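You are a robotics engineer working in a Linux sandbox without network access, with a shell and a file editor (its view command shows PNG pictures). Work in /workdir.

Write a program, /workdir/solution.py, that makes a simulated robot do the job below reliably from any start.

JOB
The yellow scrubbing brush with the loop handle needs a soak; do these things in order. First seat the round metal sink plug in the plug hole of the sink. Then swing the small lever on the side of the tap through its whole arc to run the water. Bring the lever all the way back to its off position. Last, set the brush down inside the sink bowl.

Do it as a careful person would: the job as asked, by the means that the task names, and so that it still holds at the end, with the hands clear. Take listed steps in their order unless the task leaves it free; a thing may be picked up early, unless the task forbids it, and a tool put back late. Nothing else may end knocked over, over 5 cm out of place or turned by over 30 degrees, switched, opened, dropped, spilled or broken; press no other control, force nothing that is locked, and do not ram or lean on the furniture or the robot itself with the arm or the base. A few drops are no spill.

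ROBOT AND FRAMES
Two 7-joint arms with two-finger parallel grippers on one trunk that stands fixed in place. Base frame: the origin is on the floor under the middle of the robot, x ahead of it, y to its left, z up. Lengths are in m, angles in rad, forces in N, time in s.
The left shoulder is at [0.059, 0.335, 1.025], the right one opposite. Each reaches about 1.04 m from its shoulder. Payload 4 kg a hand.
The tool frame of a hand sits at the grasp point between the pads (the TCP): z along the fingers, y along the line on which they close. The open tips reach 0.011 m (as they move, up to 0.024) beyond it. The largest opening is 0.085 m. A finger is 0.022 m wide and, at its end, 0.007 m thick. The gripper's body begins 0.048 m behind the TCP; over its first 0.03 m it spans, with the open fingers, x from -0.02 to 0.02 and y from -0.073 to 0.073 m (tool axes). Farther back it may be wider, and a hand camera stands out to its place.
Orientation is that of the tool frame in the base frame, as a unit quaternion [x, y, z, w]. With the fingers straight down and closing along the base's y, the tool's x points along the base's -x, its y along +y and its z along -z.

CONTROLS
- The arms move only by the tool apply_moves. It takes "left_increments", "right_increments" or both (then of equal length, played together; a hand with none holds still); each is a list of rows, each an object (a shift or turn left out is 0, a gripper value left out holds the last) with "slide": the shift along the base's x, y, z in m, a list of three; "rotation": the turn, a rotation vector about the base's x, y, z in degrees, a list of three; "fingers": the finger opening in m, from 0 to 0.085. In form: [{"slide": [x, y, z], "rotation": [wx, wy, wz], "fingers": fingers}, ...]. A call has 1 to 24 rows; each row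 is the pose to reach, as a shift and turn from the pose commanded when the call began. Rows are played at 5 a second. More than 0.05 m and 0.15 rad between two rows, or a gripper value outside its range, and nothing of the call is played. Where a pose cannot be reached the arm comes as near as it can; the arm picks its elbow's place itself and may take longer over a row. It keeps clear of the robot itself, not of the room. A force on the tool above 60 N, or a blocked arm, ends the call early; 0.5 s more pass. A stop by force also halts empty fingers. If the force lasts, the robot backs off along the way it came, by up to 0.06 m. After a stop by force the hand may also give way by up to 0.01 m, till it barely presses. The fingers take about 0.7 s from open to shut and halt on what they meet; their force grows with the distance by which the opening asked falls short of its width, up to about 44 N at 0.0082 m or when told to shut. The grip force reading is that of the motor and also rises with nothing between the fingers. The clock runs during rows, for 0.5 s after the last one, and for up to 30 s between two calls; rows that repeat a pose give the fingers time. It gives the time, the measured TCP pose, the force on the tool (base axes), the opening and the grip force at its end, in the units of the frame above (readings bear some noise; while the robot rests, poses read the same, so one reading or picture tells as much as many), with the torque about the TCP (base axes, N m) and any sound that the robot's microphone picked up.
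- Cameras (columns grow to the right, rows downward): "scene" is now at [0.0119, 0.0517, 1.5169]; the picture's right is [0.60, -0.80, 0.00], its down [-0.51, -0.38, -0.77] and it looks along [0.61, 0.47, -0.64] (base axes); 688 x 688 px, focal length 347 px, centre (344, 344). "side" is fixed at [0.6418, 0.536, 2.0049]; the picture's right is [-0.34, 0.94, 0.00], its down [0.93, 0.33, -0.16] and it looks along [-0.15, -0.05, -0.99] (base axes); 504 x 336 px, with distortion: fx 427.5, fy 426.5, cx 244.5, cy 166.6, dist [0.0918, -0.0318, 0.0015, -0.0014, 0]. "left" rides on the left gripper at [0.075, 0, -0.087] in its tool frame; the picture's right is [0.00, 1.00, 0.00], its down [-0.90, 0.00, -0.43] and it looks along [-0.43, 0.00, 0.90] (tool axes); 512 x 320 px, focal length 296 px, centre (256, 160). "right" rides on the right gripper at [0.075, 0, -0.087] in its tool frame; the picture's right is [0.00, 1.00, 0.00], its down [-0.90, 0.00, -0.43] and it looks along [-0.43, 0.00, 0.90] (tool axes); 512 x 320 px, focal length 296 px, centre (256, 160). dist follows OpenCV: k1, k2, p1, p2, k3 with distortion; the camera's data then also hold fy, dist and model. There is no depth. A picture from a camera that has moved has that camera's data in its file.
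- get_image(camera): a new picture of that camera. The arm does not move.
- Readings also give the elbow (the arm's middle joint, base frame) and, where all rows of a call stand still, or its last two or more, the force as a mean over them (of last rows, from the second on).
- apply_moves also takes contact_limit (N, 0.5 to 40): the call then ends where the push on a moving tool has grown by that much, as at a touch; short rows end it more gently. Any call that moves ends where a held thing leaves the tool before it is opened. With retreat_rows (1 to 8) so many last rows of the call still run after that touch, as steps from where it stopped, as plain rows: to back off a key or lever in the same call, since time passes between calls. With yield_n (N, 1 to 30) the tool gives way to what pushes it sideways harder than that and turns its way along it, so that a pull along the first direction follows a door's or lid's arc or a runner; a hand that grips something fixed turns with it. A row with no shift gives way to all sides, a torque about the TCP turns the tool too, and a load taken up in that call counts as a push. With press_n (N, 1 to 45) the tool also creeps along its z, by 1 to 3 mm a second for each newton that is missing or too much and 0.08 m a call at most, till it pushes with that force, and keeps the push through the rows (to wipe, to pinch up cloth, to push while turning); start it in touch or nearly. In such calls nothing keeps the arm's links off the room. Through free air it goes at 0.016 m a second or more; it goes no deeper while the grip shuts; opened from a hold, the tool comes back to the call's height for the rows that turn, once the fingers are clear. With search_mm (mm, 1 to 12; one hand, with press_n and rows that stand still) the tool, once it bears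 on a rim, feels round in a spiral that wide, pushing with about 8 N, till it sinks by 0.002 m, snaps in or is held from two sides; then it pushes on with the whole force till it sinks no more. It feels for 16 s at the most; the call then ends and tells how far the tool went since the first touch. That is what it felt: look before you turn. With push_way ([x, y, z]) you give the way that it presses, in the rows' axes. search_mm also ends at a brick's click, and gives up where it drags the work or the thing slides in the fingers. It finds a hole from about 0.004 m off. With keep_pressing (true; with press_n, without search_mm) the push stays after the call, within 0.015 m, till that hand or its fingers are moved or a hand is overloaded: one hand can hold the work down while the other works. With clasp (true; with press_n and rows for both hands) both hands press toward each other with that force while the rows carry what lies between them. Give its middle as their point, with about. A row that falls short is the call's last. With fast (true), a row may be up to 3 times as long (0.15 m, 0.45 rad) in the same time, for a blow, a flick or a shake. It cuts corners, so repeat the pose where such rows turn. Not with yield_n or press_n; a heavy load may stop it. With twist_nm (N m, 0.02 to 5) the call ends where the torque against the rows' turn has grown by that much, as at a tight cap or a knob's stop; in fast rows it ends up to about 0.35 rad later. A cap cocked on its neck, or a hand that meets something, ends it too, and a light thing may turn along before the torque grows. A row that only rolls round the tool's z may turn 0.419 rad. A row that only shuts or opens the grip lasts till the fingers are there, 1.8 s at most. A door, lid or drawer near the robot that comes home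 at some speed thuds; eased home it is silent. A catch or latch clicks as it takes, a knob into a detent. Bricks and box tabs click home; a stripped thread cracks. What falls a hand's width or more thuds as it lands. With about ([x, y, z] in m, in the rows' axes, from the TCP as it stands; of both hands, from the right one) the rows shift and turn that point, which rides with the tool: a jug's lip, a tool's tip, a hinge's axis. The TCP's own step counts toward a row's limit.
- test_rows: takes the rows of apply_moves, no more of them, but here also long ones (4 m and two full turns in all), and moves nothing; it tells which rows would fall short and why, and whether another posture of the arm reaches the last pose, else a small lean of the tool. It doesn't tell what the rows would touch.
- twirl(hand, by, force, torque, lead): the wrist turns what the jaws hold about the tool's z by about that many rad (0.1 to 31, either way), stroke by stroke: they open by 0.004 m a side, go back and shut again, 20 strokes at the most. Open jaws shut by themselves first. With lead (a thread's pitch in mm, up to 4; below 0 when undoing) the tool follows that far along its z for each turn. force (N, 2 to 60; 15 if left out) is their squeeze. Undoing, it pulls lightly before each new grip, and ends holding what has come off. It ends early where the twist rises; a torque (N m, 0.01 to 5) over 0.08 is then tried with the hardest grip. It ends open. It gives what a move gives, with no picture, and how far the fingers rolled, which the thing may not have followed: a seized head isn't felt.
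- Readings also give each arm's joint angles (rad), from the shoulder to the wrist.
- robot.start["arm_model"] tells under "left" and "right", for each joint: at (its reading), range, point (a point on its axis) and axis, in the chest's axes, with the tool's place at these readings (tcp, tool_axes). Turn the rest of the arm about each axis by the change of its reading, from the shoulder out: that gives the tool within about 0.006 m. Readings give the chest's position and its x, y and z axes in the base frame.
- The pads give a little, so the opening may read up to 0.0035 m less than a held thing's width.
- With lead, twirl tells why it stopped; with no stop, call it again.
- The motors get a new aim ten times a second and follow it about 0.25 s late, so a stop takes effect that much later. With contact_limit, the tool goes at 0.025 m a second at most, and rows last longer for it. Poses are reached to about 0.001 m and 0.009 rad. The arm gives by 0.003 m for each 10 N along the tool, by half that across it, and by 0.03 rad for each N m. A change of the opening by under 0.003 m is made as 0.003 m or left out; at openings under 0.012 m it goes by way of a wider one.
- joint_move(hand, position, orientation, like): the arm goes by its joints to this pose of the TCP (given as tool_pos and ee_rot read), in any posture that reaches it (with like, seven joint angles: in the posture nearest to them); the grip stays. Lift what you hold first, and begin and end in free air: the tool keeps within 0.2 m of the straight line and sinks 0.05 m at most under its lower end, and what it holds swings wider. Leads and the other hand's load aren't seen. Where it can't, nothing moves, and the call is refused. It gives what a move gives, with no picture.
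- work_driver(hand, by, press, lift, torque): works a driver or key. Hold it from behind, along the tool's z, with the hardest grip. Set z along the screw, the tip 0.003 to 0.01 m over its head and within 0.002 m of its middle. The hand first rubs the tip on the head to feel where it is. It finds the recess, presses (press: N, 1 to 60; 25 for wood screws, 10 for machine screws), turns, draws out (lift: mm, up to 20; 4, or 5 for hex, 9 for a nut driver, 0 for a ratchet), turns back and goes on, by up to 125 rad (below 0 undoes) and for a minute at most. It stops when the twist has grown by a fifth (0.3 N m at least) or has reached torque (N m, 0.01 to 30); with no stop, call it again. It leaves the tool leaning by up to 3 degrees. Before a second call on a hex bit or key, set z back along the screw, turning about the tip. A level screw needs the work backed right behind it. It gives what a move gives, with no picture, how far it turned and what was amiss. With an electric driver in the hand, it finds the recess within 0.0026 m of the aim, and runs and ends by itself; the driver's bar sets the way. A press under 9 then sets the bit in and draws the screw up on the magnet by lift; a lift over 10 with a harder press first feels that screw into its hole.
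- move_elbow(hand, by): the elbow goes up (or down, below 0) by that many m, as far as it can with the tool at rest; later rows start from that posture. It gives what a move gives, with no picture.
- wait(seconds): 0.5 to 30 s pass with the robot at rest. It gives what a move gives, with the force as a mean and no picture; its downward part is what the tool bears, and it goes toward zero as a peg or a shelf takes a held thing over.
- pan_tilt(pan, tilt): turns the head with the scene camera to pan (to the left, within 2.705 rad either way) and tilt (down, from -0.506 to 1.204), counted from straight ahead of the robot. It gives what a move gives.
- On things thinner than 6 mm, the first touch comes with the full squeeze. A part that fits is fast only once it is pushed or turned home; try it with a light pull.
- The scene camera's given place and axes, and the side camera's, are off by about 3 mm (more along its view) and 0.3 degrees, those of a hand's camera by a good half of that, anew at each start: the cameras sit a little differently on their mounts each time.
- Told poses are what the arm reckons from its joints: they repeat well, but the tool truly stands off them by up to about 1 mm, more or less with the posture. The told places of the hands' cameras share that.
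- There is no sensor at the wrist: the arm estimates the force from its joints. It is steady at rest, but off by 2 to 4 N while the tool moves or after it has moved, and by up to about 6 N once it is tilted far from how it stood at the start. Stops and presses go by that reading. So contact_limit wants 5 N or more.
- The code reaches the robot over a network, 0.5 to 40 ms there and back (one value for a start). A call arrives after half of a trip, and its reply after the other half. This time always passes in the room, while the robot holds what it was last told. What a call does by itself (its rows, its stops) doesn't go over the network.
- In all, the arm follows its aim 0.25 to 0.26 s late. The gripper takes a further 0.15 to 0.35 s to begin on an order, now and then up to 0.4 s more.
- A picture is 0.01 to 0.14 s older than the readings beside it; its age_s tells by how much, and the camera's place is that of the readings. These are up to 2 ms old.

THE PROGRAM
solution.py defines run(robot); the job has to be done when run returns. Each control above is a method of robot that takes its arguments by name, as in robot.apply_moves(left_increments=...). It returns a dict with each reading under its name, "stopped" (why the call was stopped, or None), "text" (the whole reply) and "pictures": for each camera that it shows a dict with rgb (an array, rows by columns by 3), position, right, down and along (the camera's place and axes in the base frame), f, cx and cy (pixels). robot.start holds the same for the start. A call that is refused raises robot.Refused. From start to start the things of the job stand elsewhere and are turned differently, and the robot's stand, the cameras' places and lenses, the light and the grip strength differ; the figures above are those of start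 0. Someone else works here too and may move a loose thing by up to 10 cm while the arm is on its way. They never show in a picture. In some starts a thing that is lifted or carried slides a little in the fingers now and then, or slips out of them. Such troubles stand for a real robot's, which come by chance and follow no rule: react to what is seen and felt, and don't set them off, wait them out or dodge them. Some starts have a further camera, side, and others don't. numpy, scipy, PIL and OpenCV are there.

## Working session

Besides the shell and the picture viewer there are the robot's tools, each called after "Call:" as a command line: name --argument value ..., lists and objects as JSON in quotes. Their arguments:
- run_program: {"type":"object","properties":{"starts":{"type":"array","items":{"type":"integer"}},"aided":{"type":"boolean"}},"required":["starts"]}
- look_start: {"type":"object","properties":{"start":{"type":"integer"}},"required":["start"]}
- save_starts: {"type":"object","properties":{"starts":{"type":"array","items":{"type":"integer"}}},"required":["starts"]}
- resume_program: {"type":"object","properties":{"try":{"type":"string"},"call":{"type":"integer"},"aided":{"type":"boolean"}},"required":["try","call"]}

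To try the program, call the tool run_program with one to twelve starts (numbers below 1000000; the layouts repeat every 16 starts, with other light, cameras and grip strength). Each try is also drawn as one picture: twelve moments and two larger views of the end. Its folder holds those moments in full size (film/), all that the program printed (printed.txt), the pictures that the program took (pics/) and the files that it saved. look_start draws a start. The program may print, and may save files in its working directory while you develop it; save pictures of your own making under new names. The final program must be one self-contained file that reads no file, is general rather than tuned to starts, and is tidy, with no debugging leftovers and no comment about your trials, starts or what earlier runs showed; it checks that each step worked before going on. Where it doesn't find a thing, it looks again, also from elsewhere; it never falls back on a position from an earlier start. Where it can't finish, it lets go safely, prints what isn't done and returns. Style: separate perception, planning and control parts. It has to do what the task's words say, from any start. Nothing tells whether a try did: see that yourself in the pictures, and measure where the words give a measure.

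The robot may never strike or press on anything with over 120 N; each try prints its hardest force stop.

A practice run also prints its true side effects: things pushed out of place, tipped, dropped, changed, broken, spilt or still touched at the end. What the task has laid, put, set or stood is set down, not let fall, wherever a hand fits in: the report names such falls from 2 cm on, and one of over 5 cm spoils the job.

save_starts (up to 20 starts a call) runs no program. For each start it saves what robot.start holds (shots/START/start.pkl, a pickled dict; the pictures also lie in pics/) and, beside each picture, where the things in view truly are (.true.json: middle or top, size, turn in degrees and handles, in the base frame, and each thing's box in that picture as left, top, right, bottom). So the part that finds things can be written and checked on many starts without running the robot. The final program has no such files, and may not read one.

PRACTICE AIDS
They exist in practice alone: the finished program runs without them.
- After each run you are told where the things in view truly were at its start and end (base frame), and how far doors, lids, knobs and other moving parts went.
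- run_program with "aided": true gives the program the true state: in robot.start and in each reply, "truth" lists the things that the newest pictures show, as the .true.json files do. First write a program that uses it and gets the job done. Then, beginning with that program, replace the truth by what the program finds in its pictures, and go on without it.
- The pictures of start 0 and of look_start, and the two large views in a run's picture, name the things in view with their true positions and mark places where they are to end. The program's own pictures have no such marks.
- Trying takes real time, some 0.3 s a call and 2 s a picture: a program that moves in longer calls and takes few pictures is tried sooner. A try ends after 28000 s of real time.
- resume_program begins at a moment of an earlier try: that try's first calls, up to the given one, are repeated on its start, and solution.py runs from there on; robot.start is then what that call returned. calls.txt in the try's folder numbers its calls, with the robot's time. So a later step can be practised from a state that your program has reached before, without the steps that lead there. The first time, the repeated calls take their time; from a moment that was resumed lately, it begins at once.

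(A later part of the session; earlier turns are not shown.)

View /workdir/tmp/a.png

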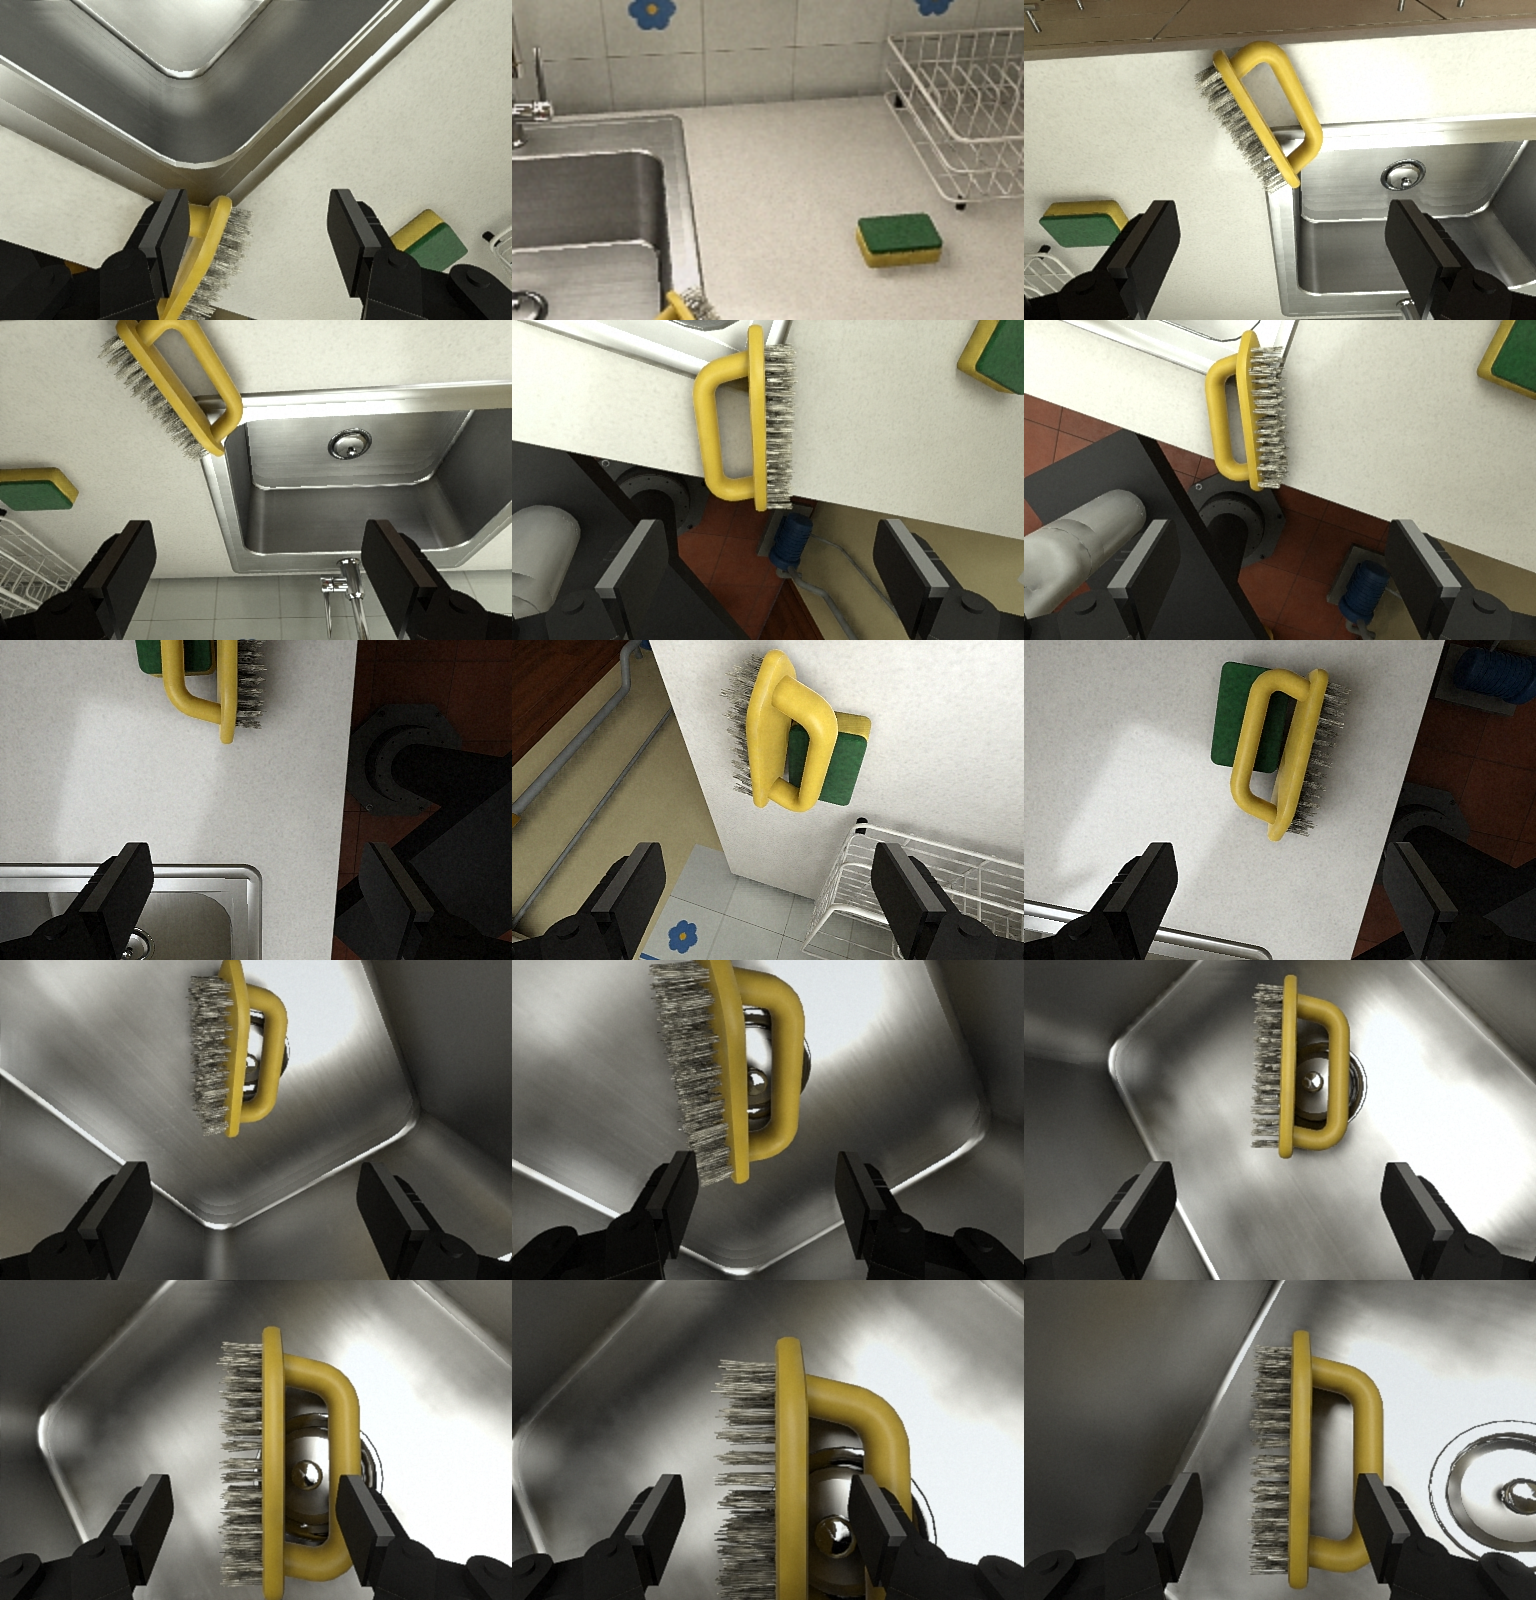

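```bash
cd /workdir && cat build.sh && wc -l src/*.py && cat src/1_geometry.py src/2_shapes.py
```

```text
#!/bin/bash
cd /workdir
if [ "$1" = final ]; then cat src/[1-6]_*.py > solution.py; else cat src/[1-6]_*.py src/9_dev.py $2 > solution.py; fi
python3 -c "import ast;ast.parse(open('solution.py').read())"
  112 src/1_geometry.py
  127 src/2_shapes.py
  327 src/3_perception.py
  263 src/4_planning.py
  167 src/5_control.py
  351 src/6_job.py
   44 src/9_dev.py
 1391 total
"""Plug the sink, run the tap, shut it again and set the scrubbing brush in the bowl.

The parts, in order: geometry, the shapes of the things and of the hand, perception, planning,
control, and the job that ties them together. The left arm does the work.
"""
import itertools
from collections import namedtuple

import cv2
import numpy as np
from scipy.spatial.transform import Rotation

# ======================================================================================
# Geometry
# ======================================================================================

X, Y, UP = np.eye(3)
rad = np.radians


class Trouble(Exception):
    """A step could not be carried out."""


class Pose(namedtuple("Pose", "p R")):
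    """A place and an orientation in the base frame."""

    def at(self, local):
        return self.p + np.asarray(local, float) @ self.R.T

    def local(self, points):
        return (np.asarray(points, float) - self.p) @ self.R

    def shifted(self, by):
        return Pose(self.p + by, self.R)

    def backed(self, distance):
        return self.shifted(-distance * self.R[:, 2])

    def times(self, other):
        return Pose(self.at(other.p), self.R @ other.R)

    def inverse(self):
        return Pose(-self.p @ self.R, self.R.T)


def length(v):
    return np.linalg.norm(v, axis=-1)


def unit(v):
    v = np.asarray(v, float)
    return v / np.maximum(length(v), 1e-9)[..., None]


def turn(axis, angle):
    """The rotation matrix, or matrices, about a unit axis."""
    return Rotation.from_rotvec(np.multiply.outer(angle, axis)).as_matrix()


def rotation_vector(matrix):
    return Rotation.from_matrix(matrix).as_rotvec()


def heading(angle):
    return np.stack([np.cos(angle), np.sin(angle), 0 * angle], -1)


def bearing(v):
    return np.arctan2(v[..., 1], v[..., 0])


def axes_from(z, x_hint):
    z = unit(z)
    x = unit(x_hint - z * (x_hint @ z))
    return np.column_stack([x, np.cross(z, x), z])


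def grid(*axes):
    return np.stack(np.meshgrid(*axes, indexing="ij"), -1).reshape(-1, len(axes))


def polyline(corners, spacing):
    """Evenly spaced points along a chain of corners, and the chain's direction at each."""
    corners = np.asarray(corners, float)
    steps = np.diff(corners, axis=0)
    run = np.concatenate([[0], np.cumsum(length(steps))])
    count = max(1, round(run[-1] / spacing))
    where = (np.arange(count) + 0.5) * run[-1] / count
    piece = np.searchsorted(run, where) - 1
    tangents = unit(steps[piece])
    return corners[piece] + tangents * (where - run[piece])[:, None], tangents


def climb(score, start, steps, rounds=4):
    """Pattern search for the nearest peak; score takes a batch of parameter rows."""
    best, steps = np.array(start, float), np.array(steps, float)
    free = np.eye(len(best))[steps > 0]
    pairs = [a + s * b for a, b in itertools.combinations(free, 2) for s in (1, -1)]
    moves = np.array(list(free) + pairs)
    moves = np.vstack([np.zeros(len(best)), moves, -moves])
    for _ in range(rounds):
        for _ in range(12):
            values = score(best + moves * steps)
            winner = int(np.argmax(values))
            if winner == 0:
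                break
            best += moves[winner] * steps
        steps /= 2
    return best, float(values[winner])


# ======================================================================================
# Shapes. Sizes only: where the things stand is found in the pictures.
# ======================================================================================

# An outline is a set of points with a direction each. A point with a radius lies on the axis
# of a round part and stands for the silhouette that far to one side of it.
Outline = namedtuple("Outline", "points tangents radii")


def joined(*outlines):
    return Outline(*(np.concatenate(column) for column in zip(*outlines)))


def edge(corners, spacing):
    points, tangents = polyline(corners, spacing)
    return Outline(points, tangents, np.zeros(len(points)))


def tube(corners, radius, spacing):
    points, tangents, ones = edge(corners, spacing)
    return joined(*(Outline(points, tangents, ones + side * radius) for side in (1, -1)))


def ring(radius, height, count):
    around = np.arange(count) * 2 * np.pi / count
    return Outline(radius * heading(around) + height * UP, heading(around + np.pi / 2), np.zeros(count))


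def rounded_box(half_width, front, back, corner, height):
    """The corners of a closed rounded rectangle, beginning at its front right."""
    centres = [(half_width - corner, front + corner), (half_width - corner, back - corner),
               (corner - half_width, back - corner), (corner - half_width, front + corner)]
    arcs = [np.array([x, y, height]) + corner * heading(rad(np.linspace(-90, 0, 5) + 90 * i))
            for i, (x, y) in enumerate(centres)]
    return np.vstack(arcs + [arcs[0][:1]])


# The sink's frame: origin in the middle of the plug hole, x to the right, y towards the wall.
USUAL_WORKTOP_HEIGHT = 0.9
BOWL_DEPTH = 0.170
BOWL_HALF_WIDTH, BOWL_FRONT, BOWL_BACK, BOWL_CORNER = 0.214, -0.2035, 0.141, 0.04
WORKTOP_FRONT, WALL = -0.345, 0.275
SINK_OUTLINE = joined(
    edge(rounded_box(0.2675, -0.253, 0.254, 0.02, BOWL_DEPTH + 0.001), 0.025),
    edge(rounded_box(0.233, -0.2165, 0.154, 0.048, BOWL_DEPTH), 0.02),
    edge(rounded_box(BOWL_HALF_WIDTH, BOWL_FRONT, BOWL_BACK, BOWL_CORNER, 0.003)[4:16], 0.025))
DRAIN_OUTLINE = joined(ring(0.045, 0, 40), ring(0.0303, 0.001, 40), ring(0.02, 0.002, 24))
DRAIN_GAP, AROUND_DRAIN = ring(0.025, 0.001, 36), ring(0.054, 0, 36)

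# The tap's frame: origin where its upright axis meets the lever's axis, axes as the sink's.
TAP_ON_SINK = np.array([0, 0.205, 0.222])
TAP_OUTLINE = joined(
    tube([[0, 0, -0.038], [0, 0, 0.022]], 0.0195, 0.006),
    tube([[0, 0, 0.042], [0, 0, 0.19]], 0.01, 0.008),
    tube([[0.024, 0, 0], [0.066, 0, 0]], 0.017, 0.005),
    ring(0.0265, -0.05, 16))
SPOUT_AXIS = np.array([[0, 0.095 * (np.cos(a) - 1), 0.205 + 0.095 * np.sin(a)]
                       for a in rad(np.linspace(0, 180, 13))] + [[0, -0.19, 0.15]])
SPOUT_OUTLINE = tube(SPOUT_AXIS, 0.01, 0.01)
LEVER_FOOT, LEVER_TIP = np.array([0.059, 0, 0.018]), np.array([0.063, 0, 0.102])
LEVER_GRIP, LEVER_ARC = np.array([0.063, 0, 0.081]), rad(40)
LEVER_OUTLINE = tube([LEVER_FOOT, LEVER_TIP], 0.004, 0.003)

# The plug's frame: origin in the middle of its underside.
PLUG_RADIUS = 0.034
KNOB = np.array([0, 0, 0.022])
PLUG_RIM = ring(PLUG_RADIUS, 0.002, 48)
PLUG_OUTLINE = joined(PLUG_RIM, ring(0.027, 0.006, 24), ring(0.01, 0.022, 16))

# The brush's frame: origin under its middle, x towards its nose.
BRUSH_PLAN = np.array([[-0.078, 0.016], [-0.072, 0.023], [0.036, 0.030], [0.052, 0.027],
                       [0.078, 0.007], [0.081, 0.0]])
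BRUSH_HANDLE = np.array([[-0.056, 0, 0.040], [-0.057, 0, 0.063], [-0.046, 0, 0.0735],
                         [0.026, 0, 0.0735], [0.041, 0, 0.063], [0.048, 0, 0.040]])
HANDLE_RADII = np.array([0.011, 0.0135, 0.011])
BRUSH_GRIP = np.array([0, 0, 0.0735])
BRUSH_MIDDLE = np.array([0, 0, 0.045])
BRUSH_LYING = rad(108)


def brush_parts():
    """The corners of the convex parts that make up the yellow body."""
    plate = np.array([[x, side * y, z] for x, y in BRUSH_PLAN for side in (1, -1) for z in (0.022, 0.037)])
    section = HANDLE_RADII * unit([c for c in itertools.product((-1, 0, 1), repeat=3) if any(c)])
    return [plate] + [np.vstack([a + section, b + section]) for a, b in zip(BRUSH_HANDLE, BRUSH_HANDLE[1:])]


BRUSH_PARTS = brush_parts()
BRUSH_CORNERS = np.vstack(BRUSH_PARTS + [BRUSH_PARTS[0] * [1, 1, 0]])

# Bodies for clearance: rows of x, y, z, radius.
LEVER_BODY = np.array([[*point, 0.015] for point in np.linspace(LEVER_FOOT, LEVER_TIP, 5)])
PLUG_BODY = np.array([[*(0.026 * heading(a) + 0.008 * UP), 0.008] for a in rad(np.arange(0, 360, 45))]
                     + [[*KNOB, 0.01]])
BRUSH_BODY = np.array([[x, y, z, 0.018] for x in np.linspace(-0.063, 0.063, 6) for y in (-0.013, 0.013)
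                       for z in (0.018, 0.03)] + [[x, 0, 0.07, 0.015] for x in np.linspace(-0.055, 0.04, 6)])

UPPER_ARM, FOREARM, WRIST_TO_TCP = 0.421, 0.314, 0.31
HAND_CAMERA, HAND_CAMERA_SLANT = np.array([0.075, 0, -0.087]), np.arcsin(0.43)


def finger_body(opening):
    pad = opening / 2 + 0.006
    tip = 0.0235 - 0.0125 * (opening / 0.085) ** 2
    return np.array([[x, side * y, z, r] for side in (1, -1) for x, y, z, r in (
        (0.005, pad, tip - 0.006, 0.007), (-0.005, pad, tip - 0.006, 0.007), (0, pad + 0.002, tip - 0.02, 0.012),
        (0, pad + 0.004, tip - 0.034, 0.014), (0, pad + 0.01, tip - 0.05, 0.02),
        (0, 0.035 + opening / 5, -0.058, 0.023))])


def hand_body(opening):
    return np.vstack([finger_body(opening), [
        [0, 0, -0.09, 0.044], [0, 0, -0.135, 0.047], [0, 0, -0.18, 0.048], [0, 0, -0.225, 0.048],
        [0, 0, -0.265, 0.058], [0, 0, -0.31, 0.068], [0.08, 0, -0.098, 0.035], [0.05, 0, -0.115, 0.025],
        [0.06, 0.026, -0.163, 0.03], [0.06, -0.026, -0.163, 0.03]]])


def arm_body(shoulder, elbow, wrist):
    share = np.linspace(0, 1, 6)[:, None]
    centres = np.vstack([shoulder + (elbow - shoulder) * share[2:], elbow + (wrist - elbow) * share[1:-1]])
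    return np.column_stack([centres, np.full(len(centres), 0.065)])


def placed(body, pose):
    return np.column_stack([pose.at(body[:, :3]), body[:, 3]])
```

```bash
cd /workdir && cat src/3_perception.py
```

```text
# ======================================================================================
# Perception
# ======================================================================================

class Picture:
    """One camera picture, with the parts that the robot's own body hides marked as unseen."""

    def __init__(self, shot, own_body=()):
        self.rgb = np.ascontiguousarray(shot["rgb"], np.uint8)
        self.camera = Pose(np.array(shot["position"], float),
                           np.column_stack([shot["right"], shot["down"], shot["along"]]))
        self.focal = float(shot["f"])
        self.centre = np.array([shot["cx"], shot["cy"]], float) - 0.5
        self.seen = np.zeros(self.rgb.shape[:2], np.uint8)
        self.seen[2:-2, 2:-2] = 1
        self._hide(own_body)
        self._edges = {}
        self._yellow = None

    def _hide(self, spheres):
        rows, columns = np.indices(self.seen.shape)
        rays = self.rays(np.stack([columns, rows], -1)).astype(np.float32)
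        for *centre, radius in spheres:
            towards = centre - self.camera.p
            if length(towards) > 1.2 * radius:
                self.seen[rays @ towards.astype(np.float32) > np.sqrt(towards @ towards - radius ** 2)] = 0

    def project(self, points):
        local = self.camera.local(points)
        return self.centre + self.focal * local[..., :2] / np.maximum(local[..., 2:], 1e-3)

    def rays(self, pixels):
        flat = (np.asarray(pixels, float) - self.centre) / self.focal
        return unit(np.concatenate([flat, np.ones_like(flat[..., :1])], -1) @ self.camera.R.T)

    def on_level(self, pixels, height):
        """Where the rays through these pixels meet a level plane."""
        rays = self.rays(pixels)
        return self.camera.p + rays * (height - self.camera.p[2]) / np.minimum(rays[..., 2:], -1e-3)

    def pixel_size(self, point):
        return length(point - self.camera.p) / self.focal

    @staticmethod
    def read(image, pixels):
        """An image's values at these pixels, zero outside of it."""
        flat = np.clip(pixels, -1e4, 1e4).astype(np.float32).reshape(-1, 2)
        padded = np.pad(flat, ((0, -len(flat) % 512), (0, 0))).reshape(-1, 512, 2)
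        values = cv2.remap(image, padded, None, cv2.INTER_LINEAR).reshape((-1,) + image.shape[2:])
        return values[:len(flat)].reshape(pixels.shape[:-1] + image.shape[2:])

    def sees(self, points):
        return self.read(self.seen, self.project(points)) > 0

    def edges(self, blur):
        """Per pixel: the edge direction as a doubled angle, weighted by clarity, and whether it is seen."""
        if 0 not in self._edges:
            grey = cv2.GaussianBlur(self.rgb.mean(2, dtype=np.float32), (0, 0), 0.7)
            gx, gy = cv2.Sobel(grey, -1, 1, 0) / 8, cv2.Sobel(grey, -1, 0, 1) / 8
            energy = gx * gx + gy * gy
            grain = max(1.5, 6 * np.percentile(energy, 50))
            weight = self.seen / (0.5 * energy + 0.5 * cv2.GaussianBlur(energy, (0, 0), 2.5) + grain)
            self._edges[0] = np.dstack([(gx * gx - gy * gy) * weight, 2 * gx * gy * weight]).astype(np.float32)
        if blur not in self._edges:
            self._edges[blur] = cv2.GaussianBlur(self._edges[0], (0, 0), blur)
        return np.dstack([self._edges[blur], self.seen])

    def yellow(self):
        """Per pixel: how surely it has the brush's strong yellow, from 0 to 1."""
        if self._yellow is None:
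            rgb = cv2.GaussianBlur(self.rgb.astype(np.float32), (0, 0), 0.7)
            low, high = rgb.min(2), rgb.max(2)
            pale = (low > 0.74 * high) & (high > 70) & (high < 250) & (self.seen > 0)
            if pale.sum() > 500:
                white = np.median(rgb[pale] / high[pale, None], 0)
                rgb = rgb / white
            red, green, blue = np.moveaxis(rgb + 4, 2, 0)
            strength = np.clip(((red - blue) / red - 0.24) / 0.14, 0, 1)
            hue = (green - blue) / np.maximum(red - blue, 1)
            self._yellow = (strength * np.clip((0.3 - np.abs(hue - 0.76)) / 0.1, 0, 1)
                            * np.clip((red - 25) / 20, 0, 1)).astype(np.float32)
        return self._yellow


def outline_match(pictures, outline, places, turns, blur):
    """How well the pictures' edges follow an outline, for a batch of poses: near 0 by chance, about 1 at best."""
    points = places[:, None] + outline.points @ np.swapaxes(turns, -1, -2)
    tangents = np.broadcast_to(outline.tangents @ np.swapaxes(turns, -1, -2), points.shape)
    total, count = 0, 0
    for picture in pictures:
        contour = points
        if outline.radii.any():
            contour = points + outline.radii[:, None] * unit(np.cross(tangents, points - picture.camera.p))
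        pixels = picture.project(contour)
        dx, dy = np.moveaxis(unit(picture.project(contour + 1e-3 * tangents) - pixels), -1, 0)
        a, b, seen = np.moveaxis(picture.read(picture.edges(blur), pixels), -1, 0)
        total = total + (seen * (a * (dy * dy - dx * dx) - 2 * b * dx * dy)).sum(-1)
        count = count + seen.sum(-1)
    return total / np.maximum(count, 0.5 * len(pictures) * len(outline.points))


def pose_rows(rows):
    """Places and orientations from rows of x, y, z, yaw, pitch, roll."""
    return rows[:, :3], Rotation.from_euler("ZYX", rows[:, 3:6]).as_matrix()


def row_of(pose):
    return np.concatenate([pose.p, Rotation.from_matrix(pose.R).as_euler("ZYX")])


def pose_of(row):
    places, turns = pose_rows(np.array([row]))
    return Pose(places[0], turns[0])


def fit_outline(pictures, outline, pose, free, blurs=(3, 1.5, 0.7)):
    """Move a pose till the outline lies on the edges; free holds 1 for each of x, y, z, yaw, pitch, roll that may change."""
    row = row_of(pose)
    pixel = min(picture.pixel_size(pose.p) for picture in pictures)
    size = length(outline.points).max()
    scale = np.array(free) * pixel * np.array([1, 1, 1, 1 / size, 1 / size, 1 / size])
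    for blur in blurs:
        row, match = climb(lambda rows: outline_match(pictures, outline, *pose_rows(rows), blur),
                           row, scale * blur, rounds=3)
    return pose_of(row), match


def best_places(pictures, outline, places, orientation, blur, count, apart):
    """The few distinct places among many at which an outline matches best."""
    values = np.concatenate([outline_match(pictures, outline, places[i:i + 2000], orientation, blur)
                             for i in range(0, len(places), 2000)] or [np.zeros(0)])
    found = []
    while len(found) < count and len(values) and values.max() > 0:
        found.append(places[np.argmax(values)])
        values[length(places - found[-1]) < apart] = 0
    return found


def level_patch(centre, reach, spacing):
    side = np.arange(-reach, reach + 1e-6, spacing)
    return centre + grid(side, side, [0.0])


def room_direction(picture, height):
    """The direction, within a quarter turn, in which the long level edges of the room run."""
    lines = cv2.createLineSegmentDetector().detect(cv2.cvtColor(picture.rgb, cv2.COLOR_RGB2GRAY))[0]
    if lines is None:
        return 0.0
    pixels = lines.reshape(-1, 2, 2)
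    ends = picture.on_level(pixels, height)
    near = (length(ends - picture.camera.p).max(1) < 1.6) & picture.sees(ends.mean(1))
    weights = near * length(pixels[:, 1] - pixels[:, 0])
    angles = rad(np.arange(0, 90, 0.5))
    votes = np.exp(60 * (np.cos(4 * (bearing(ends[:, 1] - ends[:, 0]) - angles[:, None])) - 1)) @ weights
    return angles[np.argmax(votes)]


WHOLE_SINK = joined(SINK_OUTLINE, ring(0.045, 0, 16), ring(0.0303, 0.001, 16),
                    TAP_OUTLINE._replace(points=TAP_OUTLINE.points + TAP_ON_SINK))


def find_sink(picture):
    """The sink's pose from one overview picture, or None."""
    square = room_direction(picture, USUAL_WORKTOP_HEIGHT)
    places = level_patch((USUAL_WORKTOP_HEIGHT - BOWL_DEPTH) * UP, 1.3, 0.012)
    places = places[(length(places[:, :2]) > 0.4) & (length(places[:, :2]) < 1.3) & picture.sees(places)]
    fits = []
    for yaw in square + rad([0, 90, 180, 270]):
        orientation = turn(UP, yaw)
        facing = places[unit(places * [1, 1, 0]) @ orientation[:, 1] > 0.5]
        for place in best_places([picture], SINK_OUTLINE, facing, orientation, 3, 3, 0.04):
            fits.append(fit_outline([picture], WHOLE_SINK, Pose(place, orientation), (1, 1, 1, 1, 0, 0)))
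    pose, match = max(fits, key=lambda fit: fit[1], default=(None, 0))
    return pose, match


def refine_sink(pictures, sink):
    return fit_outline(pictures, WHOLE_SINK, sink, (1, 1, 1, 1, 0, 0), (6, 3, 1.5, 0.7))


def find_near(pictures, outline, near, reach, free=(1, 1, 0, 0, 0, 0)):
    """The pose of an outline, and its match, within reach of where it is expected."""
    places = best_places(pictures, outline, level_patch(near.p, reach, 0.001), near.R, 1.5, 4, 0.003)
    fits = [fit_outline(pictures, outline, Pose(place, near.R), free, (1.5, 0.7)) for place in places]
    return max(fits, key=lambda fit: fit[1], default=(near, 0))


def find_drain(picture, sink):
    return find_near([picture], DRAIN_OUTLINE, sink, 0.016)


def find_tap(pictures, near):
    return find_near(pictures, TAP_OUTLINE, near, 0.012)


def drain_darkness(picture, sink):
    """Near 1 where the black gap of the open drain shows, near 0 where something bright covers it."""
    drain, _ = find_drain(picture, sink)
    levels = []
    for circle, share in ((DRAIN_GAP, 75), (AROUND_DRAIN, 50)):
        points = drain.at(circle.points)
        points = points[picture.sees(points)]
        if len(points) < 8:
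            return 1.0
        levels.append(np.percentile(picture.read(picture.rgb, picture.project(points)).mean(1), share))
    return 1 - levels[0] / max(levels[1], 1)


def find_swing(pictures, outline, tap, axis, angles):
    """The angle by which a part of the tap stands turned about one of the tap's axes."""
    values = outline_match(pictures, outline, np.tile(tap.p, (len(angles), 1)), tap.R @ turn(axis, angles), 1)
    return angles[np.argmax(values)], values.max()


def find_spout(pictures, tap):
    return find_swing(pictures, SPOUT_OUTLINE, tap, UP, rad(np.arange(-80, 80, 0.5)))


def find_lever(pictures, tap):
    return find_swing(pictures, LEVER_OUTLINE, tap, X, rad(np.arange(-15, 75, 0.25)))


def bowl_margin(local):
    """How far points of the sink's frame lie inside the bowl's walls; below 0 outside."""
    half = np.array([BOWL_HALF_WIDTH, (BOWL_BACK - BOWL_FRONT) / 2]) - BOWL_CORNER
    beyond = np.abs(local[..., :2] - [0, (BOWL_BACK + BOWL_FRONT) / 2]) - half
    return BOWL_CORNER - length(np.maximum(beyond, 0)) - np.minimum(beyond.max(-1), 0)


def resting_places(picture, sink, stride, above=0.0):
    """Per surface, the worktop and the bowl's floor: the pixels that show it, and the places under them."""
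    rows, columns = picture.seen.shape
    pixels = grid(np.arange(0, columns, stride), np.arange(0, rows, stride))
    pixels = pixels[picture.seen[pixels[:, 1], pixels[:, 0]] > 0]
    for level in (BOWL_DEPTH, 0.0):
        places = picture.on_level(pixels, sink.p[2] + level + above) - above * UP
        local = sink.local(places)
        on_worktop = (local[:, 1] > WORKTOP_FRONT) & (local[:, 1] < WALL) & (length(places[:, :2]) < 1.15)
        valid = on_worktop & (bowl_margin(local) < 0) if level else bowl_margin(local) > 0.015
        yield pixels[valid], places[valid]


def plug_likeness(picture, pose):
    """The plug's outline should match, with no yellow on it."""
    match = outline_match([picture], PLUG_OUTLINE, pose.p[None], pose.R, 1)[0]
    return match - picture.read(picture.yellow(), picture.project(pose.at(0.8 * PLUG_RIM.points))).mean()


def find_plugs(picture, sink):
    """Poses at which the plug may lie, each with its likeness, the best first."""
    fine = picture.pixel_size(sink.p) > 0.0018
    keep_off = 0.028 if drain_darkness(picture, sink) > 0.45 else -1
    fits = []
    for _, places in resting_places(picture, sink, 2 if fine else 3):
        places = places[length(places - sink.p) > keep_off]
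        for place in best_places([picture], PLUG_OUTLINE, places, np.eye(3), 1.5 if fine else 3, 6, 0.012):
            pose, _ = fit_outline([picture], PLUG_OUTLINE, Pose(place, np.eye(3)), (1, 1, 0, 0, 0, 0))
            if length(pose.p - sink.p) > keep_off:
                fits.append((pose, plug_likeness(picture, pose)))
    return sorted(fits, key=lambda fit: -fit[1])


def track_plug(picture, near):
    """The pose of the plug in the hand, close to where it is expected."""
    return find_near([picture], PLUG_OUTLINE, near, 0.008, (1, 1, 1, 0, 0, 0))


def brush_match(picture, pose):
    """The share of yellow within the brush's silhouette, less that in a band around it."""
    if picture.camera.local(pose.at(BRUSH_GRIP))[2] < 0.06:
        return 0.0
    hulls = [picture.project(pose.at(part)) for part in BRUSH_PARTS]
    band = int(np.clip(0.01 / picture.pixel_size(pose.p), 3, 16))
    corners = np.vstack(hulls)
    left, top = np.maximum(corners.min(0) - band, 0).astype(int)
    right, bottom = np.minimum(corners.max(0) + band + 2, picture.seen.shape[::-1]).astype(int)
    if right - left < 4 or bottom - top < 4:
        return 0.0
    inside = np.zeros((bottom - top, right - left), np.uint8)
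    for hull in hulls:
        cv2.fillConvexPoly(inside, cv2.convexHull(np.int32((hull - [left, top]) * 16)), 1, cv2.LINE_8, 4)
    around = cv2.dilate(inside, np.ones((2 * band + 1, 2 * band + 1), np.uint8)) - inside
    seen, yellow = picture.seen[top:bottom, left:right], picture.yellow()[top:bottom, left:right]
    whole = cv2.contourArea(cv2.convexHull(np.float32(corners)))
    shown = min(1, cv2.countNonZero(inside & seen) / (0.4 * whole))
    return shown * (cv2.mean(yellow, inside & seen)[0] - cv2.mean(yellow, around & seen)[0])


def resting_brush(x, y, yaw, roll, level):
    """The brush's pose with the middle of its body over x, y and its lowest point on a level."""
    orientation = turn(UP, yaw) @ turn(X, roll)
    place = np.array([x, y, 0]) - orientation @ BRUSH_MIDDLE
    place[2] = level - (BRUSH_CORNERS @ orientation[2]).min()
    return Pose(place, orientation)


def fit_resting_brush(pictures, x, y, yaw, roll, level):
    def score(rows):
        poses = [resting_brush(*row, roll, level) for row in rows]
        return [np.mean([brush_match(picture, pose) for picture in pictures]) for pose in poses]

    row, match = climb(score, (x, y, yaw), (0.008, 0.008, 0.12))
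    return resting_brush(*row, roll, level), match - (0.04 if roll else 0)


def find_brushes(picture, sink):
    """Poses in which the brush may stand or lie, each with its match, the best first."""
    guesses = []
    for pixels, places in resting_places(picture, sink, 3, above=BRUSH_MIDDLE[2]):
        if not len(places):
            continue
        width = np.clip(0.02 / picture.pixel_size(places[len(places) // 2]), 4, 25)
        values = picture.read(cv2.GaussianBlur(picture.yellow() * picture.seen, (0, 0), width), pixels)
        for _ in range(4):
            if values.max() < 0.2:
                break
            x, y, level = place = places[np.argmax(values)]
            values[length(places - place) < 0.045] = 0
            for yaw, roll in itertools.product(rad(np.arange(0, 360, 20)), (0, BRUSH_LYING, -BRUSH_LYING)):
                guesses.append((brush_match(picture, resting_brush(x, y, yaw, roll, level)), x, y, yaw, roll, level))
    guesses.sort(reverse=True)
    standing = [guess for guess in guesses if not guess[4]][:3]
    standing += [(m, x, y, yaw + np.pi, roll, level) for m, x, y, yaw, roll, level in standing[:1]]
    lying = [guess for guess in guesses if guess[4]][:3]
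    return sorted((fit_resting_brush([picture], *guess[1:]) for guess in standing + lying), key=lambda fit: -fit[1])
```

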